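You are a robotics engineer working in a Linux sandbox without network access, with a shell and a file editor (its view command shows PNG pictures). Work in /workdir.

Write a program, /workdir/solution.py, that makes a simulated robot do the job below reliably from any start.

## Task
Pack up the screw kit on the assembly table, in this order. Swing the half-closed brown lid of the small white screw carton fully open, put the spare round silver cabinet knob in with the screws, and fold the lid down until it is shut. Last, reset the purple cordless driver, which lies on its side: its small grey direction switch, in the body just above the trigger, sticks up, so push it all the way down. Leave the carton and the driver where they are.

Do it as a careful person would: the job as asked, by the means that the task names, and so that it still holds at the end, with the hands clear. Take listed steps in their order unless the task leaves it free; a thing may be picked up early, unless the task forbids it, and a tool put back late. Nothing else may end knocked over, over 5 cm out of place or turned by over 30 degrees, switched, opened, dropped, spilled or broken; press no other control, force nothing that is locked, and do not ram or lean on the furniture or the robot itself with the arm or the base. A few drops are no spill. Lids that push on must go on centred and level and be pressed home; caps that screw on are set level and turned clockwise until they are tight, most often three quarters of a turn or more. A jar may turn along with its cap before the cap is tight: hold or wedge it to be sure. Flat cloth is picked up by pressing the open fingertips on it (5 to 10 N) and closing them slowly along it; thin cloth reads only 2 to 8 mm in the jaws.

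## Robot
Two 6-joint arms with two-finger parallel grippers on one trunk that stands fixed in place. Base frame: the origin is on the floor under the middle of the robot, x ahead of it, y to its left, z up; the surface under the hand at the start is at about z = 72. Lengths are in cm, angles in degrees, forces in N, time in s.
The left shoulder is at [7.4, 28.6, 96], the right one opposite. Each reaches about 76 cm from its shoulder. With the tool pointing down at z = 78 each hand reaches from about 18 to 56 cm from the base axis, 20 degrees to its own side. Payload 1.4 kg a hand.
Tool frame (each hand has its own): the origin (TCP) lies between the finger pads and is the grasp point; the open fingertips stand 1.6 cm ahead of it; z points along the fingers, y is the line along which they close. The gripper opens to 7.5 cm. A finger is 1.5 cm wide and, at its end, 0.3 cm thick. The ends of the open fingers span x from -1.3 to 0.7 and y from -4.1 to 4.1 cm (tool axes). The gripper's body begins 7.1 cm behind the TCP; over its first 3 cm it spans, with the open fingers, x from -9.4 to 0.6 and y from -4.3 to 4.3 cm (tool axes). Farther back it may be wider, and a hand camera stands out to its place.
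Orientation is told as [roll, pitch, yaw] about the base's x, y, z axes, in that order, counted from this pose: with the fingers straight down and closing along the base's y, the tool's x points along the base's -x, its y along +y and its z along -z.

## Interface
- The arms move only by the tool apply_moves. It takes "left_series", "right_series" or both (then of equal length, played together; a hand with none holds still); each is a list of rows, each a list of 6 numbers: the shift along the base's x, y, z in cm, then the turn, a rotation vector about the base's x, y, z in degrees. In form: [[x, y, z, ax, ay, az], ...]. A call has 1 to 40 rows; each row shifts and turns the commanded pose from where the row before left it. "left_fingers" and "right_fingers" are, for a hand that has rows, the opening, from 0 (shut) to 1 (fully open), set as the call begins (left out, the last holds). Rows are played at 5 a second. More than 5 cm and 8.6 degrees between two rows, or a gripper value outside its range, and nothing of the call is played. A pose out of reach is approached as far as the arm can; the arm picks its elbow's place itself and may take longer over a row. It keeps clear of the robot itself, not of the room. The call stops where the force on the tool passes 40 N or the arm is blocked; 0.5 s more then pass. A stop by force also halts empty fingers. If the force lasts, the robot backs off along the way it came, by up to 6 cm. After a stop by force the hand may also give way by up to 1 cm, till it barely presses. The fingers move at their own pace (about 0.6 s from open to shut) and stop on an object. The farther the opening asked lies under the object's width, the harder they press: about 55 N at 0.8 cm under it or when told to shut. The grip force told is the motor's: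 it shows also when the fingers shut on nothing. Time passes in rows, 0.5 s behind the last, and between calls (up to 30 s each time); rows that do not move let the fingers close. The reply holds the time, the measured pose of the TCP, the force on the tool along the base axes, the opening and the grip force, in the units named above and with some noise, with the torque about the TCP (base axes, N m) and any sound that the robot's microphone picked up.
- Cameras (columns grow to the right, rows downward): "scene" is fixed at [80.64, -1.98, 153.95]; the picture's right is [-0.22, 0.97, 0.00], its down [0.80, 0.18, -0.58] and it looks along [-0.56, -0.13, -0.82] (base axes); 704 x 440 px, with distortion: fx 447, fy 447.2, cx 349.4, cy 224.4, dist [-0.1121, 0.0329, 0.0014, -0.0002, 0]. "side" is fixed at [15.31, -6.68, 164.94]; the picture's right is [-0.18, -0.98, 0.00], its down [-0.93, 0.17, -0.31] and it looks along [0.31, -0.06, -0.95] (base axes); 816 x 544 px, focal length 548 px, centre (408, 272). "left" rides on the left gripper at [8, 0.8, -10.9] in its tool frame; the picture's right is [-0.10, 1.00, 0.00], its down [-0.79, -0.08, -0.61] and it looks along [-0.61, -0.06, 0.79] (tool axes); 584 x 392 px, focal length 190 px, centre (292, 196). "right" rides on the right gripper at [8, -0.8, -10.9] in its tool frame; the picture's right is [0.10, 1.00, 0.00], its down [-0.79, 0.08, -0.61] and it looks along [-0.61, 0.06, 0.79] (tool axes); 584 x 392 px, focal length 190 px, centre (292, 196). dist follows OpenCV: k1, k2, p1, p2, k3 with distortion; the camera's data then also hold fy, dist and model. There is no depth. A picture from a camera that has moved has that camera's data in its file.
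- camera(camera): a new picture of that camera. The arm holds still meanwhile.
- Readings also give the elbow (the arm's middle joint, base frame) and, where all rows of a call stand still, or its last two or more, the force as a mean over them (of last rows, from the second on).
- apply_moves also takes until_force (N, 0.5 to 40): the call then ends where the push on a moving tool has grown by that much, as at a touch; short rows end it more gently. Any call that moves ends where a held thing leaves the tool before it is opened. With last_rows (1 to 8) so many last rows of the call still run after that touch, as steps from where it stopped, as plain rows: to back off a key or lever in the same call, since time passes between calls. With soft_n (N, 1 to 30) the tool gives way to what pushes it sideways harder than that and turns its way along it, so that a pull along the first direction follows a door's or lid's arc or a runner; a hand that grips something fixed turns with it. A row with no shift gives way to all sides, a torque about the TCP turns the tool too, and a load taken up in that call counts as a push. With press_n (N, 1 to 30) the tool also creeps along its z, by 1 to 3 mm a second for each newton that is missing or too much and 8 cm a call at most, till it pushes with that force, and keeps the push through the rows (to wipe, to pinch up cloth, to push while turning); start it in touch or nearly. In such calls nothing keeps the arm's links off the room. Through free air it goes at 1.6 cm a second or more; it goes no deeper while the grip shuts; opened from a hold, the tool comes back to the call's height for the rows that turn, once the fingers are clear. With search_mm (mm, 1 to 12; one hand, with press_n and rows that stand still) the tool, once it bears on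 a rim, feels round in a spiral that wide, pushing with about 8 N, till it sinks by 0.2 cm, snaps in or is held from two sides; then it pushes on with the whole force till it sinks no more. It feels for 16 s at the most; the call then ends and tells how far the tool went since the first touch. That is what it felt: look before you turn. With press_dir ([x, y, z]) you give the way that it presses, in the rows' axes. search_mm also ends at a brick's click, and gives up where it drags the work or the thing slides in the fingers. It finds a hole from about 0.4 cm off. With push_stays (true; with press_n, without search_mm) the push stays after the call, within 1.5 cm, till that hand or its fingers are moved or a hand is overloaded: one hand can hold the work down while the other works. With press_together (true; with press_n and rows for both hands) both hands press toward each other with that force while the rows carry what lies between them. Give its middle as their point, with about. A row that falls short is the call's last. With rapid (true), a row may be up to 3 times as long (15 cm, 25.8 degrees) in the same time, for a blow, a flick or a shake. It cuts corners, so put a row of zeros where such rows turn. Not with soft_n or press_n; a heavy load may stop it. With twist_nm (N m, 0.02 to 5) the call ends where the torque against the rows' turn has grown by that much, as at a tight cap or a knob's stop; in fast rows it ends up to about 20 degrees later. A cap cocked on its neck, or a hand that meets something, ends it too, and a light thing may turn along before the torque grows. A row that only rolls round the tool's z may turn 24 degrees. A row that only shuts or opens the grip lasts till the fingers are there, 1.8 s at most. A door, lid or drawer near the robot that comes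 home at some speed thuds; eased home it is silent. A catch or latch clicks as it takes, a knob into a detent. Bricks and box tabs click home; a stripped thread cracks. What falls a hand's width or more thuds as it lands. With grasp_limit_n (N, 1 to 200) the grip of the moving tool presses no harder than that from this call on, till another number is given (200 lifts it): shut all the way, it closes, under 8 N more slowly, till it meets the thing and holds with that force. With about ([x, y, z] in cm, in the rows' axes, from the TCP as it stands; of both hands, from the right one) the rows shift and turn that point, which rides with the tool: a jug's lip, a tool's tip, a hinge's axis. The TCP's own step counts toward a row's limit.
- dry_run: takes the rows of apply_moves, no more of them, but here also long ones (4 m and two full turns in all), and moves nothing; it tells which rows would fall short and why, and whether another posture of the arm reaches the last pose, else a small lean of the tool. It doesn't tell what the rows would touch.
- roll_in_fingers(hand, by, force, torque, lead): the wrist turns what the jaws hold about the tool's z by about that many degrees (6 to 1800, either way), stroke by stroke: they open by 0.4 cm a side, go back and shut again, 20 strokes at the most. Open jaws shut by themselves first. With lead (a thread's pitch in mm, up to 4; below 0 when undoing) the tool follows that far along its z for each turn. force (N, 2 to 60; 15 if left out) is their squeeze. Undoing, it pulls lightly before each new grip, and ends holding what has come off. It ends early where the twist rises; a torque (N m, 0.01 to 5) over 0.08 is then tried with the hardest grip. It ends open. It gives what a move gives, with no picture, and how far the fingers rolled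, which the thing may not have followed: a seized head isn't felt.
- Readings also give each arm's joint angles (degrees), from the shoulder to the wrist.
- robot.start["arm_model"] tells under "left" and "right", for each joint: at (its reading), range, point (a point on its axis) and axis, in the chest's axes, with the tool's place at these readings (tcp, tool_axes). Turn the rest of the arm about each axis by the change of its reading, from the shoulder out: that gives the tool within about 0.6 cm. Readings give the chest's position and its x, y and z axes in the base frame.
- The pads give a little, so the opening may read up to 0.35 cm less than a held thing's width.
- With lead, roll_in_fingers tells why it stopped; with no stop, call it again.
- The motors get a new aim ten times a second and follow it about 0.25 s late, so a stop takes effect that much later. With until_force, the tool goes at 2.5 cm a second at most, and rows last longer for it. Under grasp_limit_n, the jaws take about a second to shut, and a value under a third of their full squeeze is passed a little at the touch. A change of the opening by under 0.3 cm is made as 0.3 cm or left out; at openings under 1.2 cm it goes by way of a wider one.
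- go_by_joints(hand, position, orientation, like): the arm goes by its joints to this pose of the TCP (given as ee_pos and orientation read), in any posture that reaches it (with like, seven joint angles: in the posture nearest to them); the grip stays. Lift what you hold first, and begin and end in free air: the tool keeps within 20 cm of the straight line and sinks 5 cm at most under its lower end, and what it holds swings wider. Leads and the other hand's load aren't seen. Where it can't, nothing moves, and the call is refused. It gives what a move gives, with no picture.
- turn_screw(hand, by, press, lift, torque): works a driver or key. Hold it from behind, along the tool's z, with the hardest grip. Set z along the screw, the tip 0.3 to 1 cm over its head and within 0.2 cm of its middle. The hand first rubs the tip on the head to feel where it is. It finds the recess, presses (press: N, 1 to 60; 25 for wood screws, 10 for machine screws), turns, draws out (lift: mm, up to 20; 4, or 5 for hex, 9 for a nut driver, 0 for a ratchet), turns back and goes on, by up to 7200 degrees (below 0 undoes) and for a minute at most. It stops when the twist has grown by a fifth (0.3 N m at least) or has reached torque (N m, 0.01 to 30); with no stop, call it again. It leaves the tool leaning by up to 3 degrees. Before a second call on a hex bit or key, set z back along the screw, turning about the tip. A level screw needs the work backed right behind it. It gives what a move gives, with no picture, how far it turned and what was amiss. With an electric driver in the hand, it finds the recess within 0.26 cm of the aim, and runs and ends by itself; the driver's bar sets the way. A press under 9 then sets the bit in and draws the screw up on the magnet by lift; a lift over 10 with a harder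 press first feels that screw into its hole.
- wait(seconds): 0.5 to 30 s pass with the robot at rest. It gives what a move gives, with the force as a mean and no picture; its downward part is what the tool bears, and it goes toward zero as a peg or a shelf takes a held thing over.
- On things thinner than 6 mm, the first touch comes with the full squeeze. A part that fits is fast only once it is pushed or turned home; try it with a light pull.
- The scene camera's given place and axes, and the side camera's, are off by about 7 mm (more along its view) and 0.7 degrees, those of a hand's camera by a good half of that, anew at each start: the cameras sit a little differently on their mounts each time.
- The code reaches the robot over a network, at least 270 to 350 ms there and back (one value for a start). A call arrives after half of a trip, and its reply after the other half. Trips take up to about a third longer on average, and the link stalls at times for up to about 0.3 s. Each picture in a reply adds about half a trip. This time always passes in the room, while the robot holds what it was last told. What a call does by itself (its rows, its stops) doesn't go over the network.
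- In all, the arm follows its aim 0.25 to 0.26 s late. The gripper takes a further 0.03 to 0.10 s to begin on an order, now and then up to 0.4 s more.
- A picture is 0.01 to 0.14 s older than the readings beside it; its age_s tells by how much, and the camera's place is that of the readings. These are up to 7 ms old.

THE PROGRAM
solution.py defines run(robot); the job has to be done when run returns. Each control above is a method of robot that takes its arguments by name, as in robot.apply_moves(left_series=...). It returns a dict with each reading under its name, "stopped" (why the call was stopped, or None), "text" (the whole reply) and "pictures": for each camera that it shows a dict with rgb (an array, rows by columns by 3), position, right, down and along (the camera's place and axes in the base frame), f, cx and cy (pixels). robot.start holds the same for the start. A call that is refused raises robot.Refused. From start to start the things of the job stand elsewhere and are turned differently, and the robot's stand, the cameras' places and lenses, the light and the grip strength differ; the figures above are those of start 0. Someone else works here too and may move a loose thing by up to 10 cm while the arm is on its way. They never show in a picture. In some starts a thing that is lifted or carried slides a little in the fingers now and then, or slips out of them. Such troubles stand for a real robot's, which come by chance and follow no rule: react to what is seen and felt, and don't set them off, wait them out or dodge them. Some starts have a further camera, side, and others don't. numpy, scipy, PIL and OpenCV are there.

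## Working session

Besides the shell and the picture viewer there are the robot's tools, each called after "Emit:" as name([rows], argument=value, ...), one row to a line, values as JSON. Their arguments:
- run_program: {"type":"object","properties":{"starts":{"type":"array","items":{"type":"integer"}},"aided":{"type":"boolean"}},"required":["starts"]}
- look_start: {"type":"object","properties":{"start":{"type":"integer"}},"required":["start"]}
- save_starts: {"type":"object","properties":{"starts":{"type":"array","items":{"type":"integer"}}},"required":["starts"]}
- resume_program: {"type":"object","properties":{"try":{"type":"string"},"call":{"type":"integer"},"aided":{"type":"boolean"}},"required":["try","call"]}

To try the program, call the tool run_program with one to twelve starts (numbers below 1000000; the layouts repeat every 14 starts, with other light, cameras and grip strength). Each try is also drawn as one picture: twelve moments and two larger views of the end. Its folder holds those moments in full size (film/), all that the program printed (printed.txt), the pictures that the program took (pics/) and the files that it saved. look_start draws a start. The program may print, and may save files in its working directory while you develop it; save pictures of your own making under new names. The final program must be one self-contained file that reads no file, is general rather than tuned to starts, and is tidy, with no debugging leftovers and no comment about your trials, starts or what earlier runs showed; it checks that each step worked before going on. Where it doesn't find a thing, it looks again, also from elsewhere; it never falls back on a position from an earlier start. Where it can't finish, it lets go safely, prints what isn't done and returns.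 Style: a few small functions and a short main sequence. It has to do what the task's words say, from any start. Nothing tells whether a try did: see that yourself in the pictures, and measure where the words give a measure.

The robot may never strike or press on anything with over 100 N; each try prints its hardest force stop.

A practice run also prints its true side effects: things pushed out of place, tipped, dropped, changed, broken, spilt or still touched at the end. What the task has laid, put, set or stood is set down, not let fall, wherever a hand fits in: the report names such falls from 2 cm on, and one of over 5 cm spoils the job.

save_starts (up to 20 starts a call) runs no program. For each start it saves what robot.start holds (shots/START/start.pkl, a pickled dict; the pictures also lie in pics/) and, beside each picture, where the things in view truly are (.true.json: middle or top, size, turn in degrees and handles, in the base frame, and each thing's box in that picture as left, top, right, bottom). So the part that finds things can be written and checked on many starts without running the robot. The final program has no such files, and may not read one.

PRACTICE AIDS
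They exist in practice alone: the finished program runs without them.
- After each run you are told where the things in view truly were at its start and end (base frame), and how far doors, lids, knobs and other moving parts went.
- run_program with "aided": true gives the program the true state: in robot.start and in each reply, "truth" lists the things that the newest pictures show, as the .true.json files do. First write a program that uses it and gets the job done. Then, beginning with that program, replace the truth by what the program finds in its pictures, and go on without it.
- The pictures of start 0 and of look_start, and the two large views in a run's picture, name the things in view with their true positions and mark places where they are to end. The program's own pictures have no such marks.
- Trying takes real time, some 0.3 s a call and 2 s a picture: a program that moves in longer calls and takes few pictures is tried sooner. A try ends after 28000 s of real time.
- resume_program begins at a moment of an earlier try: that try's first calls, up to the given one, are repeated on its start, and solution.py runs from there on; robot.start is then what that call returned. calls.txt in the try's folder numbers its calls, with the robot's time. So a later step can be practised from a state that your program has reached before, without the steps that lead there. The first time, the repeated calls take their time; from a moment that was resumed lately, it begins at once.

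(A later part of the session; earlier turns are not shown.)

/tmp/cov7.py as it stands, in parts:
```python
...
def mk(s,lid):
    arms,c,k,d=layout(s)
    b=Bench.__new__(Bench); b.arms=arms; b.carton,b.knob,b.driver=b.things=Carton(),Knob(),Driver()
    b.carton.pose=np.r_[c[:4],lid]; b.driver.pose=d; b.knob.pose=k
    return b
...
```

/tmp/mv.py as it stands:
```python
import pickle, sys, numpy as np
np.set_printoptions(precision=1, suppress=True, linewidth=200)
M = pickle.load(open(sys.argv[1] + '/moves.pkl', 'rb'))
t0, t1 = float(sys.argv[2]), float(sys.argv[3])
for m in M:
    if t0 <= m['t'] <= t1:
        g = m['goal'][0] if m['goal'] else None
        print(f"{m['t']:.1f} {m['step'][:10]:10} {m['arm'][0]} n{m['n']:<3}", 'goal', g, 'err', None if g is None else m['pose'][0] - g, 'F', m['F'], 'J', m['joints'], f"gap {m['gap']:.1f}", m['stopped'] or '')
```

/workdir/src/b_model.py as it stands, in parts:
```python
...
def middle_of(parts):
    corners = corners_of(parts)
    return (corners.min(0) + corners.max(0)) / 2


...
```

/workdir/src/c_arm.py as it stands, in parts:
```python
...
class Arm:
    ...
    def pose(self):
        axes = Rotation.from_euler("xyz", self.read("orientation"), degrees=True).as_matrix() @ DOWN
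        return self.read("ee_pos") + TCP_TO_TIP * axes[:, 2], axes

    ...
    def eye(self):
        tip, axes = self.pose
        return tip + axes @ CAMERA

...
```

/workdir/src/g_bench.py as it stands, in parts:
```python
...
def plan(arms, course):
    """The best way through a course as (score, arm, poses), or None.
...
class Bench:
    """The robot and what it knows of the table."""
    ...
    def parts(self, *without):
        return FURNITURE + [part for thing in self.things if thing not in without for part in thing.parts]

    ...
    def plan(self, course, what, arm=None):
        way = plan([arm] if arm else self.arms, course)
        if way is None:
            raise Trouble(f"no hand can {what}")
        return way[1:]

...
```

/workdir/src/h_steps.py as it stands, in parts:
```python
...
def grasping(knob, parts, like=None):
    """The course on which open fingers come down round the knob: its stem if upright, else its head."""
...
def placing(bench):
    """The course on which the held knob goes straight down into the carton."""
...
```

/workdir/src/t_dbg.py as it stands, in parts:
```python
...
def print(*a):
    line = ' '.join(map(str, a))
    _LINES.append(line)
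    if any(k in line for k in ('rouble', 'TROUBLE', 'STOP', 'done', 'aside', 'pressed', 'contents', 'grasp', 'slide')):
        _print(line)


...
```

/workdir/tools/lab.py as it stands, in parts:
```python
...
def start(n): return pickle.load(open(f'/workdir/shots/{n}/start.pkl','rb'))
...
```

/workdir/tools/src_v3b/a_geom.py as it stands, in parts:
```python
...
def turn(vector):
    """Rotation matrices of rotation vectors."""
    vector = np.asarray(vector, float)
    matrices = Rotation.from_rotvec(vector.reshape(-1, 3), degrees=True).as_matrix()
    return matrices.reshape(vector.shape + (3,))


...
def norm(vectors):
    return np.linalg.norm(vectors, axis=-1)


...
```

```bash
cd /workdir && cat runs/081_start285/printed.txt; sed -n 18,40p runs/081_start285/calls.txt | tr '\n' ';'; echo; ls runs/081_start285/pics | head -40 | tr '\n' ' '; echo; grep -n "rouble\|^[a-z_]* [0-9.]*$\|grasp" runs/082_start285/debug.txt | tr '\n' ';'; echo; python3 /tmp/mv.py runs/082_start285 60 150 | cut -c1-190
```

```text
Trouble: the left hand was held up on its way.
All done.
18 68.9 s camera;19 79.3 s apply_moves;20 79.7 s camera;21 83.2 s apply_moves;22 85.0 s apply_moves;23 86.5 s apply_moves;24 88.2 s apply_moves;25 89.4 s apply_moves;26 91.7 s apply_moves;27 93.0 s apply_moves;28 94.4 s apply_moves;29 96.3 s apply_moves;30 98.5 s apply_moves;31 108.7 s apply_moves;32 110.5 s apply_moves;33 119.7 s apply_moves;34 121.1 s apply_moves;35 122.6 s apply_moves;36 124.6 s apply_moves;37 126.1 s apply_moves;38 128.2 s apply_moves;39 130.4 s apply_moves;40 131.9 s apply_moves;
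000_left.json 000_left.png 000_right.json 000_right.png 000_scene.json 000_scene.png 000_side.json 000_side.png 004_scene.json 004_scene.png 007_right.json 007_right.png 021_right.json 021_right.png 026_left.json 026_left.png 029_left.json 029_left.png 058_scene.json 058_scene.png 061_right.json 061_right.png 066_left.json 066_left.png 079_left.json 079_left.png 092_left.json 092_left.png 096_right.json 096_right.png 108_right.json 108_right.png 112_left.json 112_left.png 124_left.json 124_left.png 128_right.json 128_right.png 130_right.json 130_right.png 
5:sweep_lid 11.1;8:pack_knob 48.1;9:pick_knob 48.1;13:   grasp left gap 5.2 bank -0.14 slant 30 [-16.  81.  23.  64. -28.  98.];16:Trouble: no hand can reach into the carton.;17:let_go 93.0;18:set_down 95.8;25:pack_knob 128.2;26:pick_knob 128.2;28:   grasp left gap 5.1 bank -0.06 slant 30 [-16.  79.  28.  62. -28. 108.];33:set_down 172.2;38:knob_packed 189.4;41:raise_lid 194.2;44:sweep_lid 235.0;47:reset_switch 278.9;49:switch_height 296.6;53:switch_height 324.5;56:let_go 326.6;
66.6 pick_knob  l n35  goal [41.5 -4.6 92. ] err [-0.   0.3  0.3] F [-3.5  4.5 -1.3] J [ 43.1  33.3   0.   72.2  59.5 100.7 101.9] gap 7.5 
75.7 pick_knob  l n15  goal [57.6  4.9 77.8] err [ 0.6 -0.1  0.7] F [-1.3 -1.6  1.7] J [13.5 71.6  0.  43.5 52.8 62.3 94.7] gap 5.2 
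79.5 pick_knob  l n5   goal [57.7  3.9 76.2] err [-0.4  0.3 -0.1] F [-4.7  1.9  1.9] J [14.2 74.6  0.  42.8 52.6 61.8 95.6] gap 5.2 
81.2 pick_knob  l n3   goal [57.8  3.2 75.1] err [ 0.  -0.  -0.2] F [-6.2  1.1  1.3] J [15.  77.9  0.  39.1 51.9 61.8 96.7] gap 5.2 
82.7 pick_knob  l n2   goal [57.8  2.7 74.2] err [0.1 0.  0. ] F [-9.4  1.5  1.9] J [15.4 78.7  0.  39.  50.5 61.8 97.1] gap 5.2 
84.1 pick_knob  l n2   goal [57.9  2.4 73.7] err [-0.  -0.1  0.3] F [-1.4  1.1  1.9] J [15.9 78.8  0.  39.6 49.1 61.9 97.6] gap 5.2 
85.7 pick_knob  l n2   goal [57.9  2.2 73.3] err [-0.1 -0.  -0.2] F [ 3.8 -0.4 -0.5] J [16.  80.5  0.  38.1 49.3 61.9 97.7] gap 5.2 
88.0 pick_knob  l n0   goal None err None F [-3.   0.8  0.9] J [16.  81.2  0.  36.8 50.4 61.8 97.7] gap 3.5 
90.7 pick_knob  l n0   goal None err None F [ 1.8 -0.6  1.1] J [16.2 80.9  0.  36.6 50.1 61.  98.2] gap 1.6 
93.0 pick_knob  l n7   goal [57.7  4.7 78.6] err [-0.5 -0.  -2. ] F [ 7.7 -1.9 -2.5] J [13.6 73.9  0.  43.2 53.8 61.2 95. ] gap 1.6 
95.8 let_go     l n4   goal [57.1  4.7 82.6] err [-0.3  0.1 -0.5] F [-5.2  1.4 -2.3] J [13.5 69.8  0.  38.6 63.5 61.2 95. ] gap 1.6 
97.8 set_down   l n2   goal [57.7  4.3 77.9] err [ 0.9 -0.   2.3] F [-1.1 -0.2  1.2] J [13.6 70.2  0.  43.1 52.9 61.1 95. ] gap 1.6 
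99.5 set_down   l n3   goal [57.7  4.3 77.9] err [-0.2  0.2 -0.7] F [1.6 0.6 0. ] J [13.5 73.5  0.  42.9 53.4 60.8 95. ] gap 1.6 
100.8 set_down   l n1   goal [57.7  4.3 77.9] err [-0.2  0.1 -0.6] F [ 0.1 -0.8 -0.4] J [13.6 73.6  0.  42.7 53.6 60.5 95.1] gap 1.6 
102.6 set_down   l n4   goal [57.8  2.5 74.9] err [0.  0.2 0.5] F [-6.8  2.5  2.4] J [15.1 76.7  0.  41.3 49.6 60.4 97. ] gap 1.6 
104.2 set_down   l n3   goal [57.9  1.7 73.6] err [ 0.1 -0.1  0.3] F [-3.5  2.5  1.4] J [16.1 80.4  0.  37.1 49.5 60.6 98.2] gap 1.6 
106.3 set_down   l n0   goal None err None F [-6.4  0.9  1.9] J [16.1 81.6  0.  34.8 50.7 60.6 98.2] gap 3.6 
108.6 set_down   l n6   goal [58.   4.2 79.2] err [-0.4 -0.3 -1.4] F [ 7.2 -2.1 -1.7] J [14.  73.3  0.  42.2 53.6 60.6 96. ] gap 3.6 
110.0 set_down   l n2   goal [58.   4.2 79.2] err [-0.3  0.1 -0.5] F [-0.1 -1.3 -2.3] J [13.5 72.7  0.  41.6 55.2 60.2 95.3] gap 3.6 
119.0 let_go     l n37  goal [10.3 54.6 98.3] err [0.6 0.  1.3] F [1.5 2.6 1.6] J [-79.8  -8.6   0.  104.4  69.9  88.2  -0.6] gap 7.5 
128.2 find       r n29  goal [39.4 -2.7 90.7] err [-0.4 -0.4  0.5] F [-2.3 -3.   0.3] J [ 43.2  22.    0.   90.8  56.4 112.3 101. ] gap 7.5 
139.1 pick_knob  r n29  goal [ 10.3 -54.5  98.3] err [ 0.3 -0.2 -0.1] F [ 0.3 -1.9  1.3] J [-79.  -10.1   0.  109.1  65.4  90.8   1.6] gap 7.5 
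147.9 pick_knob  l n36  goal [57.9  4.6 77.6] err [-0.2  0.1  0.5] F [-6.8  1.5  0.9] J [ 13.7  69.3   0.   48.8  51.3  62.1 104.8] gap 5.1 
```

```bash
cd /workdir && cat > /tmp/lag.py <<'E'
import pickle, glob, numpy as np, sys
np.set_printoptions(precision=1, suppress=True, linewidth=200)
rows=[]
for f in sorted(glob.glob('/workdir/runs/0[67][0-9]_*/moves.pkl')+glob.glob('/workdir/runs/08[0-9]_*/moves.pkl')):
    M=pickle.load(open(f,'rb'))
    for i,m in enumerate(M):
        if m['goal'] and m['n']>=8:
            e=m['pose'][0]-m['goal'][0]
            rows.append((np.linalg.norm(e),f.split('/')[-2],round(m['t'],1),m['step'],m['arm'],m['n'],e,m['joints'],m['stopped']))
E=np.array([r[0] for r in rows]); print(len(E), np.percentile(E,[50,90,99]), (E>3).sum(), (E>4).sum())
for r in sorted(rows,key=lambda r:-r[0])[:14]: print(f"{r[0]:.1f}",*r[1:])
E
python3 /tmp/lag.py
```

```text
639 [0.6 1.7 3. ] 7 4
6.1 077_start303 335.4 slide_knob left 9 [ 3.7 -0.2  4.9] [ 23.8  68.4   0.   55.1  -5.8  81.  -45.6] stopped in row 10 (left hand): the arm was blocked (hand on something outside); the commanded pose is now the measured one
5.3 077_start303 264.0 slide_knob left 8 [ 2.8 -0.5  4.5] [ 22.6  71.7   0.   46.4   4.   74.  -45.7] stopped in row 9 (left hand): the arm was blocked (hand on something outside); the commanded pose is now the measured one
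4.5 078_start303 863.0 slide_knob left 10 [ 1.2 -0.5  4.3] [  10.6   71.1    0.    69.4  -28.1   14.3 -105.8] None
4.2 077_start303 478.6 slide_knob left 8 [ 2.4 -0.7  3.4] [ 22.8  73.9   0.   42.9   7.5  73.8 -45.9] None
3.8 078_start303 859.9 slide_knob left 9 [ 1.  -0.4  3.7] [  10.6   69.2    0.    71.6  -26.9   15.3 -108. ] None
3.3 082_start275 676.6 pack_knob left 17 [-2.3  0.7 -2.3] [ 32.4  58.8   0.   50.3  46.2 100.2 -14.7] None
3.1 066_start303 115.1 let_go left 47 [-2.2 -0.6 -2.1] [-87.4  -8.2   0.  111.9  65.6  85.1  -7.4] None
2.9 082_start275 397.1 pick_knob left 15 [ 0.5 -0.6  2.8] [  9.3  62.9   0.   67.1 -12.1  85.2 -15. ] None
2.7 078_start303 857.0 slide_knob left 8 [ 0.3 -0.4  2.7] [  10.8   67.1    0.    73.8  -24.4   15.6 -109.4] None
2.7 078_start303 866.0 slide_knob left 11 [ 2.4  1.1 -0.5] [   9.9   77.2    0.    68.9  -32.5   20.7 -108.1] stopped in row 12 (left hand): the force on the tool passed its limit at 40 N (the readings are from after the stop); the commanded pose is now the measured one
2.4 071_start303 201.1 pick_knob left 8 [-1.4  0.3 -2. ] [ 12.3  62.9   0.   62.6  15.6  59.7 -31.8] None
2.4 082_start275 212.6 let_go left 60 [-1.   0.7 -2. ] [-79.2 -11.1   0.  114.6  59.5  94.4  -1.1] None
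2.3 071_start359 150.7 find left 14 [0.8 0.1 2.2] [ 12.5  60.1   0.   61.6  17.9  66.1 -30. ] None
2.3 071_start309 156.7 find right 14 [0.4 0.4 2.2] [25.9 63.6  0.  67.1 -5.1 90.9 -9.6] None
```

```bash
cd /workdir && cat > solution.py <<'E'
def run(robot):
    print(robot.start['stopped'])
    print(robot.start['text'][:700])
E
sed -n 1,32p runs/082_start285/debug.txt | cut -c1-150; sed -n 55,70p runs/080_start275/calls.txt | tr '\n' ';'; cat runs/080_start275/printed.txt
```

```text
cameras ['scene', 'right', 'left', 'side']
  #1 scene carton [ 45.3 -10.1  71.5 263.5  39.6] c0.80 e0.89 err [-0.2  0.3 -0.5 -0.5 -0.2]
  #1 scene driver [ 61.7 -15.9  71.6 342.2   0.8] c0.89 e0.90 err [-0.5  0.1 -0.4  0.2  0. ]
  #1 scene knob [57.8  3.3 71.9 -0.  -0. ] c0.79 e0.92 err [ 0.2  0.1 -0.1 -0.  -0. ]
sweep_lid 11.1
  #2 right carton [ 45.4 -10.1  71.9 262.6  39.6] c0.89 e0.86 err [-0.1  0.3 -0.1 -1.4 -0.2]
  #3 right carton [ 45.5 -10.1  72.1 263.2 168.8] c0.76 e0.91 err [-0.   0.1  0.1 -0.8 -1.2]
pack_knob 48.1
pick_knob 48.1
  #4 left carton [ 46.3 -10.   71.9 266.1 170. ] c0.83 e0.94 err [ 0.8  0.2 -0.1  2.1  0. ]
  #4 left knob NOT SEEN []
  #5 left knob [57.9  3.1 71.7 -0.3  0. ] c0.79 e0.95 err [ 0.3 -0.1 -0.3 -0.3  0. ]
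   grasp left gap 5.2 bank -0.14 slant 30 [-16.  81.  23.  64. -28.  98.]
   hold 1.61
   hold 1.61
Trouble: no hand can reach into the carton.
let_go 93.0
set_down 95.8
   hold 1.61
   hold 1.61
   hold 1.61
  #6 scene carton [ 44.7 -10.   71.4 264.4 169.5] c0.72 e0.90 err [-0.8  0.2 -0.6  0.4 -0.5]
  #6 scene driver [ 61.6 -15.9  71.6 342.2   0.8] c0.89 e0.90 err [-0.6  0.1 -0.4  0.2  0. ]
  #7 right carton [ 45.2  -9.8  71.8 263.1 168.8] c0.74 e0.91 err [-0.3  0.4 -0.2 -0.9 -1.2]
pack_knob 128.2
pick_knob 128.2
  #8 left knob [58.2  3.  71.8  0.   0. ] c0.80 e0.95 err [ 0.3 -0.2 -0.2  0.   0. ]
   grasp left gap 5.1 bank -0.06 slant 30 [-16.  79.  28.  62. -28. 108.]
   hold 1.64
   hold 1.64
   hold 1.64
  #9 left carton [ 45.7 -10.2  71.9 265.2 168.8] c0.79 e0.89 err [ 0.2 -0.  -0.1  1.2 -1.2]
55 187.5 s apply_moves;56 189.8 s apply_moves;57 191.8 s apply_moves;58 193.5 s apply_moves;59 195.5 s apply_moves;60 198.8 s apply_moves;61 200.2 s apply_moves;62 204.8 s apply_moves;63 213.4 s apply_moves;64 215.5 s apply_moves;65 215.8 s camera;66 225.6 s apply_moves;67 226.0 s camera;68 229.6 s apply_moves;69 229.9 s camera;70 238.8 s apply_moves;Trouble: the left hand was held up on its way.
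Trouble: the left hand was held up on its way.
All done.
```

Emit:
resume_program(try="081_start285", call=32, aided=true)

```text
start 285: the program ran to its end; ended at 111 s after 0 calls; force stops 0; side effects: stray knob is still touched; picture: runs/083_start285/film.png
truly, at the start (base frame, cm): carton lid middle [45.6, -9.6, 83.1], turned to 39.8 degrees (shut 0.0, open 170.0); cabinet knob middle [57.6, 3.2, 73.3], turned -168.0 degrees; open screw carton middle [45.5, -10.4, 75.7], turned 84.0 degrees; cordless driver direction switch middle [62.2, -16.0, 75.5], slid to 0.8 (shut 0.0, open 0.8); carcass screw middle [41.1, -11.3, 72.8], turned 90.0 degrees; carcass screw middle [43.4, -11.0, 72.8], turned 86.0 degrees; carcass screw middle [47.5, -11.6, 72.8], turned 90.0 degrees; carcass screw middle [45.5, -9.1, 72.8], turned 82.0 degrees; carcass screw middle [50.0, -10.0, 72.8], turned 91.0 degrees; battery pack middle [59.0, -29.8, 75.7], turned -18.0 degrees; cordless driver middle [63.4, -19.2, 75.2], turned -18.0 degrees; cordless driver trigger middle [64.4, -18.4, 75.1], slid to -0.0 (shut 0.0, open 0.8); battery release button middle [64.5, -31.8, 75.7], turned to -0.0 degrees (shut 0.0, open 10.0)
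truly, at the end (base frame, cm): carton lid middle [46.6, 0.2, 80.6], turned to 170.0 degrees (shut 0.0, open 170.0); cabinet knob middle [51.3, -5.8, 92.6], turned 51.0 degrees; open screw carton middle [45.5, -10.2, 75.7], turned 84.0 degrees; cordless driver direction switch middle [62.2, -16.0, 75.5], slid to 0.8 (shut 0.0, open 0.8); carcass screw middle [43.4, -10.8, 72.8], turned 86.0 degrees; carcass screw middle [41.1, -11.1, 72.8], turned 91.0 degrees; cordless driver middle [63.4, -19.2, 75.2], turned -18.0 degrees; cordless driver trigger middle [64.4, -18.4, 75.1], slid to -0.0 (shut 0.0, open 0.8); battery pack middle [59.0, -29.8, 75.7], turned -18.0 degrees; cordless driver chuck middle [74.5, -16.5, 74.9], turned to -0.0 degrees (shut 0.0, open 360.0); driver bit middle [72.5, 12.5, 72.3], turned 138.0 degrees; battery release button middle [64.5, -31.8, 75.7], turned to -0.0 degrees (shut 0.0, open 10.0); tape measure middle [75.9, 21.1, 73.7], turned 130.0 degrees
truly, parts that move: carton lid turns from 0 (shut) to 170 (open) degrees: 39.8 at the start, 39.8 to 170 on the way, 170 at the end; cordless driver direction switch slides from 0 (shut) to 8 (open) mm: 8 at the start, 8 to 8 on the way, 8 at the end; cordless driver trigger slides from 0 (shut) to 8 (open) mm: -0 at the start, -0 to -0 on the way, -0 at the end; battery release button turns from 0 (shut) to 10 (open) degrees: -0 at the start, -0 to -0 on the way, -0 at the end; cordless driver chuck turns from 0 (shut) to 360 (open) degrees: -0 at the start, -0 to -0 on the way, -0 at the end
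None
t: 110.5
left_ee_pos: [50.41, -4.38, 92.35]
left_orientation: [-3.3, -27.2, -50.8]
left_ft_force: [2.0, -0.3, -0.5]
left_wrist_torque: [-0.01, 0.03, 0.0]
left_finger_gap: 1.55
left_grasp_force: 38.3
left_joint angles: [35.8, 65.3, 0.0, 18.2, 70.9, 80.0, -13.5]
left_elbow: [27.1, 14.8, 106.98]
left hand out of reach, approached as far as the arm can: row 5 (row 5: the arm can't take that pose from this posture; short by 0.5 cm and 4.0 degrees)
right_ee_pos: [10.31, -53.99, 99.69]
right_orientation: [1.2, -14.7, -79.7]
right_ft_force: [0.0, 0.4, -0.7]
right_wrist_torque: [-0.01, 0.0, 0.02]
right_finger_gap: 7.5
right_grasp_force: 0.1
right_joint angles: [-80.6, -10.0, 0.0, 109.0, 66.3, 88.6, -
```

```bash
cd /workdir && cat > /tmp/short.py <<'E'
import pickle, glob, numpy as np, sys
np.set_printoptions(precision=1, suppress=True, linewidth=200)
n=0;runs=0
for f in sorted(glob.glob('/workdir/runs/0[4-8][0-9]_*/moves.pkl')):
    M=pickle.load(open(f,'rb')); runs+=1
    for i,m in enumerate(M):
        L=[l for l in m.get('text','').split('\n') if 'short' in l or 'out of reach' in l]
        if L:
            n+=1
            e=m['pose'][0]-m['goal'][0] if m['goal'] else None
            if n<25: print(f.split('/')[-2],round(m['t'],1),f"dt {m['t']-M[i-1]['t']:.1f}",m['step'],m['n'],e,m['joints'][3],m['stopped'],L[0][55:170])
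print(n,runs)
E
python3 /tmp/short.py
cat > solution.py <<'E'
def run(robot):
    print({k: v for k, v in robot.start.items() if 'reach' in k or 'short' in k or k == 'stopped'}, list(robot.start))
    r = robot.apply_moves(left_series=[[1.5, -1.5, 0.5, 0, 0, 0]] * 4 + [[-1.5, 1.5, -0.5, 0, 0, 0]] * 6)
    print(r['t'], r['left_ee_pos'], r['stopped'], [l for l in r['text'].split('\n') if 'reach' in l], [k for k in r if 'reach' in k])
    r = robot.apply_moves(left_series=[[0, 0, 0, 0, 0, 0]] * 2)
    print(r['t'], r['left_ee_pos'], r['stopped'], [l for l in r['text'].split('\n') if 'reach' in l])
E
```

```text
068_start331 101.1 dt 1.6 set_down 0 None 86.6 None n: row 1 (row 1: the arm can't take that pose from this posture; short by 0.0 cm and 4.0 degrees)
071_start303 110.8 dt 1.8 set_down 0 None 31.7 None n: row 1 (row 1: the arm is stretched; short by 0.0 cm and 4.0 degrees)
071_start331 103.8 dt 2.6 set_down 0 None 33.0 None n: row 1 (row 1: the arm is stretched; short by 0.0 cm and 4.0 degrees)
3 66
```

Emit:
resume_program(try="081_start285", call=32, aided=true)

```text
start 285: the program ran to its end; ended at 113 s after 2 calls; force stops 0; side effects: stray knob is still touched; picture: runs/084_start285/film.png
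truly, at the start (base frame, cm): carton lid middle [45.6, -9.6, 83.1], turned to 39.8 degrees (shut 0.0, open 170.0); cabinet knob middle [57.6, 3.2, 73.3], turned -168.0 degrees; open screw carton middle [45.5, -10.4, 75.7], turned 84.0 degrees; cordless driver direction switch middle [62.2, -16.0, 75.5], slid to 0.8 (shut 0.0, open 0.8); carcass screw middle [41.1, -11.3, 72.8], turned 90.0 degrees; carcass screw middle [43.4, -11.0, 72.8], turned 86.0 degrees; carcass screw middle [47.5, -11.6, 72.8], turned 90.0 degrees; carcass screw middle [45.5, -9.1, 72.8], turned 82.0 degrees; carcass screw middle [50.0, -10.0, 72.8], turned 91.0 degrees; battery pack middle [59.0, -29.8, 75.7], turned -18.0 degrees; cordless driver middle [63.4, -19.2, 75.2], turned -18.0 degrees; cordless driver trigger middle [64.4, -18.4, 75.1], slid to -0.0 (shut 0.0, open 0.8); battery release button middle [64.5, -31.8, 75.7], turned to -0.0 degrees (shut 0.0, open 10.0)
truly, at the end (base frame, cm): carton lid middle [46.6, 0.2, 80.6], turned to 170.0 degrees (shut 0.0, open 170.0); cabinet knob middle [51.6, -6.1, 94.0], turned 50.0 degrees; open screw carton middle [45.5, -10.2, 75.7], turned 84.0 degrees; cordless driver direction switch middle [62.2, -16.0, 75.5], slid to 0.8 (shut 0.0, open 0.8); carcass screw middle [50.0, -9.7, 72.8], turned 91.0 degrees; carcass screw middle [45.5, -8.8, 72.8], turned 82.0 degrees; carcass screw middle [47.5, -11.3, 72.8], turned 90.0 degrees; carcass screw middle [43.4, -10.8, 72.8], turned 86.0 degrees; carcass screw middle [41.1, -11.1, 72.8], turned 91.0 degrees; cordless driver middle [63.4, -19.2, 75.2], turned -18.0 degrees; cordless driver trigger middle [64.4, -18.4, 75.1], slid to -0.0 (shut 0.0, open 0.8); battery pack middle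 [59.0, -29.8, 75.7], turned -18.0 degrees; cordless driver chuck middle [74.5, -16.5, 74.9], turned to -0.0 degrees (shut 0.0, open 360.0); driver bit middle [72.5, 12.5, 72.3], turned 138.0 degrees; battery release button middle [64.5, -31.8, 75.7], turned to -0.0 degrees (shut 0.0, open 10.0); tape measure middle [75.9, 21.1, 73.7], turned 130.0 degrees
truly, parts that move: carton lid turns from 0 (shut) to 170 (open) degrees: 39.8 at the start, 39.8 to 170 on the way, 170 at the end; cordless driver direction switch slides from 0 (shut) to 8 (open) mm: 8 at the start, 8 to 8 on the way, 8 at the end; cordless driver trigger slides from 0 (shut) to 8 (open) mm: -0 at the start, -0 to -0 on the way, -0 at the end; battery release button turns from 0 (shut) to 10 (open) degrees: -0 at the start, -0 to -0 on the way, -0 at the end; cordless driver chuck turns from 0 (shut) to 360 (open) degrees: -0 at the start, -0 to -0 on the way, -0 at the end
{'stopped': None, 'left hand out of reach, approached as far as the arm can': "row 5 (row 5: the arm can't take that pose from this posture; short by 0.5 cm and 4.0 degrees)"} ['stopped', 'text', 't', 'left_ee_pos', 'left_orientation', 'left_ft_force', 'left_wrist_torque', 'left_finger_gap', 'left_grasp_force', 'left_joint angles', 'left_elbow', 'left hand out of reach, approached as far as the arm can', 'right_ee_pos', 'right_orientation', 'right_ft_force', 'right_wrist_torque', 'right_finger_gap', 'right_grasp_force', 'right_joint angles', 'right_elbow', "left joints allow a turn about the tool's z of", 'chest position', 'chest axes', 'truth', 'pictures', 'arm_model']
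111.8 [50.62, -4.61, 93.75] None ["left hand out of reach, approached as far as the arm can: row 1 (row 1: the arm can't take that pose from this posture; short by 2.1 cm and 0.0 degrees)"] ['left hand out of reach, approached as far as the arm can']
113.1 [50.51, -4.52, 93.58] None []
```

```bash
cd /workdir && cp final_v4.py solution.py && ls shots | wc -l && ls shots | tr '\n' ' ' && cat /tmp/bh3.py && cat src/e_eyes.py && sed -n 1,60p src/f_things.py
```

```text
101
0 1 10 11 12 13 14 15 16 17 18 19 2 247 3 300 301 302 303 304 305 306 307 308 309 310 311 312 313 314 315 316 317 318 319 320 321 322 323 324 325 326 327 328 329 330 331 332 333 334 335 336 337 338 339 340 341 342 343 344 345 346 347 348 349 350 351 352 353 354 355 356 357 358 359 360 361 362 363 364 365 366 367 368 369 370 371 372 373 374 375 376 377 378 379 4 5 6 7 8 9 from cov7 import *
Bench.park=lambda s,*a:None; Bench.view=lambda s,n:None
def job(a):
    s,xy=a; b=mk(s,40); 
    if xy: b.knob.pose=np.r_[xy,72,0,0]
    t=time.process_time(); out=f'{s%14} {b.knob.pose[:2]}'
    under=knob_under_lid(b); out+=f' under {under}'
    if not under: b.carton.pose[4]=170
    for _ in range(6):
        try: w=way_to_knob(b,b.parts(b.knob))[1]
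        except Trouble: out+=' NONE'; break
        if w is None:
            g=plan(b.arms,grasping(b.knob.pose,b.parts(b.knob)))
            if not g: out+=" NONE"; break
            r=min(clearance(*q,balls(5.2),solid(b.parts(b.knob))) for q in g[2])
            out+=f' GRASP {g[1].name[0]} {g[0]:.0f} room {r:.1f} slant {slant(g[2][0][1][:,2]):.0f}'; break
        p=plan(b.arms,sliding(w,b.knob.pose,b.parts(b.knob)))
        r=min(clearance(*q,balls(7.5,2),solid(b.parts(b.knob))) for q in p[2])
        out+=f' | {np.degrees(np.arctan2(w[1],w[0])):.0f}{p[1].name[0]} {p[0]:.0f} room {r:.1f}'
        b.knob.pose=b.knob.pose+np.r_[3*w,0,0]
    return out+f' {time.process_time()-t:.0f}s'
if __name__=='__main__':
    J=[(303,None),(309,None)]+[(303,xy) for xy in ((66.2,3.9),(66,0),(68,4),(70,4),(70,0),(66,6.5),(72,2),(65,2),(74,6),(62.3,-8.3))]+[(309,xy) for xy in ((62,3),(64,0),(64,6),(68,4),(73,-1),(72,4),(66,-6),(75,-4))]
    with Pool(2) as p:
        for r in p.imap(job,J): print(r,flush=True)
class HandCamera:
    """The camera on a hand, with what has been learnt of how it really sits and points."""

    def __init__(self, arm):
        self.arm, self.brightest, self.shift = arm, 0, np.zeros(3)
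        self.level, self.learnt = TABLE, False

    def calibrate(self, view, tip, axes):
        """Find the open fingertips, dark against the brightest that has been seen behind them."""
        self.brightest = np.maximum(self.brightest, view.shades[..., 0])
        apexes = tip + grid([0.7], (-3.9, 3.9), [0]) @ axes.T
        seen = []
        for column, row in view.project(apexes).astype(int):
            window = self.brightest[row - 20:row + 25, column - 20:column + 21]
            finger, ground = np.percentile(window, [3, 70])
            spots = ndimage.label(window < np.log((np.exp(finger) + np.exp(ground)) / 2))[0]
            rows, columns = np.nonzero(spots == np.argmax(np.bincount(spots[-1], weights=spots[-1] > 0)))
            if ground - finger < 0.7 or rows.min() == 0:
                return
            seen.append([column - 20 + columns[rows <= rows.min() + 1].mean(), row - 20 + rows.min() - 0.5])
        fit = least_squares(lambda shift: np.r_[(view.project(apexes - axes @ shift) - seen).ravel(), shift / 0.4],
                            np.zeros(3))
        if fit.cost < 15:
            self.shift = fit.x

    def correct(self, view):
        """Set a fresh view's camera right, and blank out the fingers in it."""
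        (tip, axes), gap = self.arm.pose, self.arm.gap
        if gap > OPENING - 0.2:
            self.calibrate(view, tip, axes)
        view.eye = view.eye + axes @ self.shift
        for finger in np.split(balls(gap)[:2 * len(FINGER)], 2):
            view.blank(tip + finger[:, :3] @ axes.T, finger[:, 3] + 0.35)
        view.free[int(view.project(tip + axes @ [0.7, 0, -5.5])[1]):] = 0
        if self.arm.loaded:
            view.blank(tip + lathe(Z, 0, (0, 2)) @ view.axes.T, 0.5)
        view.pivot, view.wobble, view.level = tip, 2.0 if self.learnt else 3.0, self.level
        return view.turned(Rotation.from_matrix(self.arm.twist).as_rotvec(degrees=True))

    def learn(self, view, sighting):
        self.arm.twist = sighting.view.axes @ view.axes.T @ self.arm.twist
        self.level, self.learnt = sighting.pose[2], True


# ---------------------------------------------------------------- things

Sighting = namedtuple("Sighting", "pose view colour edges")


class Thing:
    """A thing on the table, with its pose as last seen.

    It is searched for by its mark, a part of a telling colour and size, in all of its stances.
    """

    name = mark = size = stances = None
    state_spread, reaches = 0.001, (7, 5, 4, 3, 2, 2)
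    least_shown, least_colour, least_edges = 0.3, 0.4, 0.55

    def __init__(self):
        self.pose, self.seen_by_hand = None, False

    @property
    def parts(self):
        return [] if self.pose is None else self.shape(self.pose)

    def variants(self, pose):
        return [pose]

    def telling(self, eyes):
        """The merit of each place of a camera for making out the thing's state."""
        return 0.0

    def guesses(self, view):
        """Poses that put the mark on a spot of its colour, the likeliest first."""
        poses = np.c_[np.tile([0, 0, TABLE], (len(self.stances), 1)), self.stances]
        marks = [next(part for part in self.shape(pose) if part.name == self.mark) for pose in poses]
        middles = np.array([part.corners.mean(0) for part in marks])
        found = []
        for spot in blobs(view, marks[0].colour, middles[0, 2], self.size, 6):
            on_ray = spot + (view.eye - spot) * (middles - spot)[:, 2:] / (view.eye - spot)[2]
            placed = poses + np.pad(on_ray - middles, [(0, 0), (0, 2)])
            found.append(best_match(view, self.shape, placed, 0.35 * self.size))
        return [pose for _, pose in sorted(found, key=lambda match: -match[0])[:3]]

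    def refine(self, view, pose, reach):
        """Shift and turn a pose until its colours agree best with the picture."""
        pose = np.r_[pose[:3], best_match(view, self.shape, self.variants(pose), reach, 11)[1][3:]]
        pose = best_match(view, self.shape, [pose], reach, 21, (-1.2, -0.6, 0, 0.6, 1.2))[1]
        for scale in (1, 0.4):
            pose = best_match(view, self.shape, self.variants(pose), 0.1 * self.size * scale, 3)[1]
            turned = pose + scale * grid([0], [0], [0], (0, -5, 5, -10, 10), [0])
            pose = best_match(view, self.shape, turned, 0.15 * self.size * scale)[1]
        return pose

    def near(self, view, last):
        """Poses worth fitting round the last one."""
        return [last, best_match(view, self.shape, [last], 3.0, 21)[1], self.refine(view, last, 3.0)]

    def fit(self, view, pose):
        """Fit a pose to the edges; None if the picture does not bear it out."""
        pose, view, edges = fit_edges(view, self.shape, pose, [2, 2, 0.6, 5, self.state_spread], self.reaches)
        parts = self.shape(pose)
        shown = view.shows(view.project(patches(view, parts)[0])).mean()
```

```bash
cd /tmp && cat cov7.py | head -30; cat > /tmp/pl.py <<'E'
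from cov7 import *
Bench.park=lambda s,*a:None; Bench.view=lambda s,n:None
def job(s):
    b=mk(s,170); out=f'{s%14:2} s{s} carton {b.carton.pose[:2].round(0)} yaw {b.carton.pose[3]:.0f} knob {b.knob.pose[:2].round(0)}'
    rng=np.random.default_rng(s)
    for arm in b.arms:
        g=plan([arm],grasping(b.knob.pose,b.parts(b.knob)))
        out+=f' | {arm.name[0]} d{norm(arm.base[:2]-b.carton.pose[:2]):.0f} grasp {g[0] if g else -99:.0f} place'
        if g:
            tip,axes=g[2][2]; arm.held=(middle_of(b.knob.parts)-tip)@axes
        else: arm.held=np.array([-.35,0,-1.])
        for k in range(3):
            arm.twist=turn(rng.normal(0,2.5,3)*(k>0))
            p=plan([arm],placing(b)); out+=f' {p[0] if p else -99:.0f}'
        arm.twist=np.eye(3); arm.held=None
    return out
if __name__=='__main__':
    with Pool(2) as p:
        for r in sorted(p.map(job,range(308,336))): print(r,flush=True)
E
time python3 pl.py
```

```text
import sys; sys.path.insert(0,'/tmp')
from cov import *
from solution import *
import solution as S
S.bareness=lambda v,s: np.ones(len(s))
def mk(s,lid):
    arms,c,k,d=layout(s)
    b=Bench.__new__(Bench); b.arms=arms; b.carton,b.knob,b.driver=b.things=Carton(),Knob(),Driver()
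    b.carton.pose=np.r_[c[:4],lid]; b.driver.pose=d; b.knob.pose=k
    return b
def job(L):
    for s in range(300,380):
        if s%14==L:
            try: b=mk(s,170); break
            except KeyError: pass
    k,c,d=b.knob.pose.copy(),b.carton.pose,b.driver.pose; out=[]; n=0
    for r in (5,7.5,10):
        for a in range(0,360,30):
            kk=k+[r*np.cos(np.radians(a)),r*np.sin(np.radians(a)),0,0,0]
            things=S.stand(S.BOX,c)+S.driver_parts(d)
            gap=min(p.distance(kk[:3]+[0,0,z]) for p in things for z in (0.5,2))
            inside=np.all(np.abs((kk[:2]-c[:2])@S.about(S.Z,c[3])[:2,:2])<[5,6])
            if gap<1.8 or inside: continue
            n+=1
            b.knob.pose=kk; b.carton.pose[4]=170
            if not knob_out_of_grasp(b): continue
            t=time.process_time(); txt=f'   {kk[:2]} gap {gap:.1f}:'
            for _ in range(3):
                w=best_slide(b,None)
                if w is None and b.carton.pose[4]>100:
 0 s308 carton [ 37. -10.] yaw 96 knob [54. -2.] | l d51 grasp -1 place -2 -2 -2 | r d37 grasp -1 place -2 -1 -2
 0 s322 carton [ 37. -10.] yaw 96 knob [54. -2.] | l d51 grasp -1 place -2 -2 -1 | r d37 grasp -1 place -2 -2 -2
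 1 s309 carton [52.  4.] yaw 260 knob [69. -1.] | l d53 grasp -99 place -4 -4 -3 | r d57 grasp -14 place -2 -2 -2
 1 s323 carton [52.  4.] yaw 260 knob [69. -1.] | l d53 grasp -99 place -4 -3 -3 | r d57 grasp -14 place -2 -2 -3
 2 s310 carton [39.  2.] yaw 104 knob [60. 15.] | l d43 grasp -1 place -2 -1 -2 | r d46 grasp -15 place -2 -2 -2
 2 s324 carton [39.  2.] yaw 104 knob [60. 15.] | l d43 grasp -1 place -2 -1 -2 | r d46 grasp -15 place -2 -2 -2
 3 s311 carton [ 43. -13.] yaw 263 knob [60. 17.] | l d57 grasp -1 place -3 -3 -3 | r d41 grasp -99 place -2 -2 -2
 3 s325 carton [ 43. -13.] yaw 263 knob [60. 17.] | l d57 grasp -1 place -3 -3 -2 | r d41 grasp -99 place -2 -3 -2
 4 s312 carton [40.  1.] yaw 241 knob [48. 13.] | l d45 grasp -99 place -2 -2 -2 | r d46 grasp -99 place -2 -2 -2
 4 s326 carton [40.  1.] yaw 241 knob [48. 13.] | l d45 grasp -99 place -2 -2 -2 | r d46 grasp -99 place -2 -2 -2
 5 s313 carton [ 46. -10.] yaw 264 knob [58.  3.] | l d56 grasp -3 place -5 -99 -5 | r d44 grasp -99 place -2 -3 -2
 5 s327 carton [ 46. -10.] yaw 264 knob [58.  3.] | l d56 grasp -3 place -5 -6 -3 | r d44 grasp -99 place -2 -2 -2
 6 s314 carton [42. 12.] yaw 115 knob [64. -2.] | l d40 grasp -9 place -1 -1 -1 | r d55 grasp -4 place -3 -3 -3
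 6 s328 carton [42. 12.] yaw 115 knob [64. -2.] | l d40 grasp -9 place -1 -1 -1 | r d55 grasp -4 place -3 -2 -3
 7 s315 carton [ 43. -10.] yaw 61 knob [55. -8.] | l d54 grasp -5 place -3 -2 -4 | r d42 grasp -1 place -1 -1 -1
 7 s329 carton [ 43. -10.] yaw 61 knob [55. -8.] | l d54 grasp -5 place -3 -2 -3 | r d42 grasp -1 place -1 -2 -1
 8 s316 carton [38. -4.] yaw 294 knob [61. -3.] | l d47 grasp -4 place -1 -1 -1 | r d41 grasp -2 place -2 -2 -2
 8 s330 carton [38. -4.] yaw 294 knob [61. -3.] | l d47 grasp -4 place -1 -2 -1 | r d41 grasp -2 place -2 -2 -1
 9 s317 carton [56.  2.] yaw 275 knob [66. 10.] | l d57 grasp -99 place -99 -6 -99 | r d59 grasp -99 place -5 -3 -5
 9 s331 carton [56.  2.] yaw 275 knob [66. 10.] | l d57 grasp -99 place -99 -99 -99 | r d59 grasp -99 place -5 -99 -5
10 s318 carton [43. -7.] yaw 348 knob [60. 13.] | l d52 grasp -1 place -1 -1 -2 | r d44 grasp -10 place -2 -1 -1
10 s332 carton [43. -7.] yaw 348 knob [60. 13.] | l d52 grasp -1 place -2 -1 -3 | r d44 grasp -10 place -2 -1 -2
11 s319 carton [ 44. -12.] yaw 191 knob [46.  8.] | l d57 grasp -0 place -2 -2 -2 | r d42 grasp -1 place -1 -1 -1
11 s333 carton [ 44. -12.] yaw 191 knob [46.  8.] | l d57 grasp -0 place -2 -2 -2 | r d42 grasp -1 place -1 -1 -1
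12 s320 carton [38.  6.] yaw 133 knob [60. 10.] | l d40 grasp -1 place -1 -1 -1 | r d48 grasp -10 place -1 -1 -1
12 s334 carton [38.  6.] yaw 133 knob [60. 10.] | l d40 grasp -1 place -1 -1 -1 | r d48 grasp -10 place -1 -1 -1
13 s321 carton [35.  1.] yaw 233 knob [59.  6.] | l d41 grasp -1 place -1 -1 -1 | r d43 grasp -4 place -1 -1 -1
13 s335 carton [35.  1.] yaw 233 knob [59.  6.] | l d41 grasp -1 place -1 -2 -2 | r d43 grasp -4 place -1 -1 -1
real	1m2.305s
user	1m56.631s
sys	0m0.952s
```

```bash
cd /workdir && for r in 080_start274 081_start286; do cat runs/$r/printed.txt; awk '{printf "%s:%s:%s ", $1,$2,substr($4,1,1)}' runs/$r/calls.txt | cut -c1-620; echo; done
cat > /tmp/ap.py <<'E'
import pickle, glob, numpy as np
np.set_printoptions(precision=1, suppress=True, linewidth=200)
for f in sorted(glob.glob('/workdir/runs/07[1-9]_*/moves.pkl')+glob.glob('/workdir/runs/082_*/moves.pkl')):
    M=pickle.load(open(f,'rb'))
    for i,m in enumerate(M):
        if m['step']=='pick_knob' and m['n']==0 and 3.3<m['gap']<3.9:
            j=i-1
            while j>0 and M[j]['step']=='pick_knob' and M[j]['n']<9 and M[j]['t']-M[j-1]['t']<2.6: j-=1
            L=[np.linalg.norm(x['pose'][0]-x['goal'][0]) for x in M[j:i] if x['goal']]
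            if max(L)>1.1: print(f.split('/')[-2], m['t'], np.array(L))
            else: print('.',end='')
E
python3 /tmp/ap.py
```

```text
Trouble: something is in the right hand's way.
All done.
1:6.5:a 2:11.8:a 3:12.1:c 4:27.8:a 5:28.1:c 6:31.9:a 7:33.5:a 8:34.8:a 9:40.4:a 10:41.8:a 11:44.0:a 12:45.7:a 13:47.1:a 14:48.9:a 15:52.0:a 16:52.3:c 17:61.9:a 18:62.2:c 19:67.8:a 20:68.1:c 21:71.3:a 22:71.6:c 23:74.7:a 24:76.3:a 25:85.7:a 26:88.3:a 27:88.6:c 28:98.0:a 29:98.3:c 30:110.1:a 31:111.3:a 32:111.6:c 33:117.2:a 34:117.5:c 35:120.3:a 36:121.9:a 37:123.9:a 38:125.3:a 39:126.8:a 40:129.0:a 41:130.3:a 42:132.6:a 43:136.4:a 44:136.7:c 45:139.3:a 46:141.5:a 47:143.8:a 48:145.2:a 49:147.2:a 50:150.4:a 51:151.9:a 52:154.4:a 53:154.7:c 54:160.1:a 55:160.4:c 56:163.9:a 57:165.3:a 58:166.9:a 59:170.6:a 60:174.4:a

Trouble: something is in the right hand's way.
All done.
1:5.3:a 2:11.4:a 3:11.7:c 4:24.2:a 5:24.5:c 6:28.2:a 7:29.8:a 8:35.5:a 9:36.8:a 10:39.0:a 11:40.7:a 12:42.1:a 13:43.9:a 14:47.0:a 15:47.3:c 16:57.0:a 17:65.9:a 18:66.2:c 19:71.8:a 20:72.2:c 21:77.6:a 22:78.0:c 23:80.7:a 24:82.1:a 25:91.5:a 26:92.5:a 27:92.8:c 28:101.3:a 29:101.6:c 30:111.1:a 31:118.5:a 32:118.9:c 33:124.0:a 34:124.3:c 35:127.2:a 36:127.5:c 37:130.6:a 38:132.5:a 39:134.0:a 40:135.5:a 41:136.7:a 42:138.9:a 43:141.5:a 44:143.7:a 45:149.0:a 46:149.3:c 47:152.4:a 48:154.6:a 49:156.6:a 50:158.0:a 51:160.0:a 52:163.2:a 53:164.6:a 54:169.2:a 55:169.5:c 56:178.8:a 57:185.1:a 58:185.4:c 59:188.9:a 60:190.3

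.077_start345 49.8 [1.8 0.1 0.1 0.1 0.2]
..............082_start275 663.4 [0.8 0.9 1.3 1.4 1.4 1.4 1.1]
..082_start286 87.3 [1.6 0.1 0.1 0.2 0.2]
```

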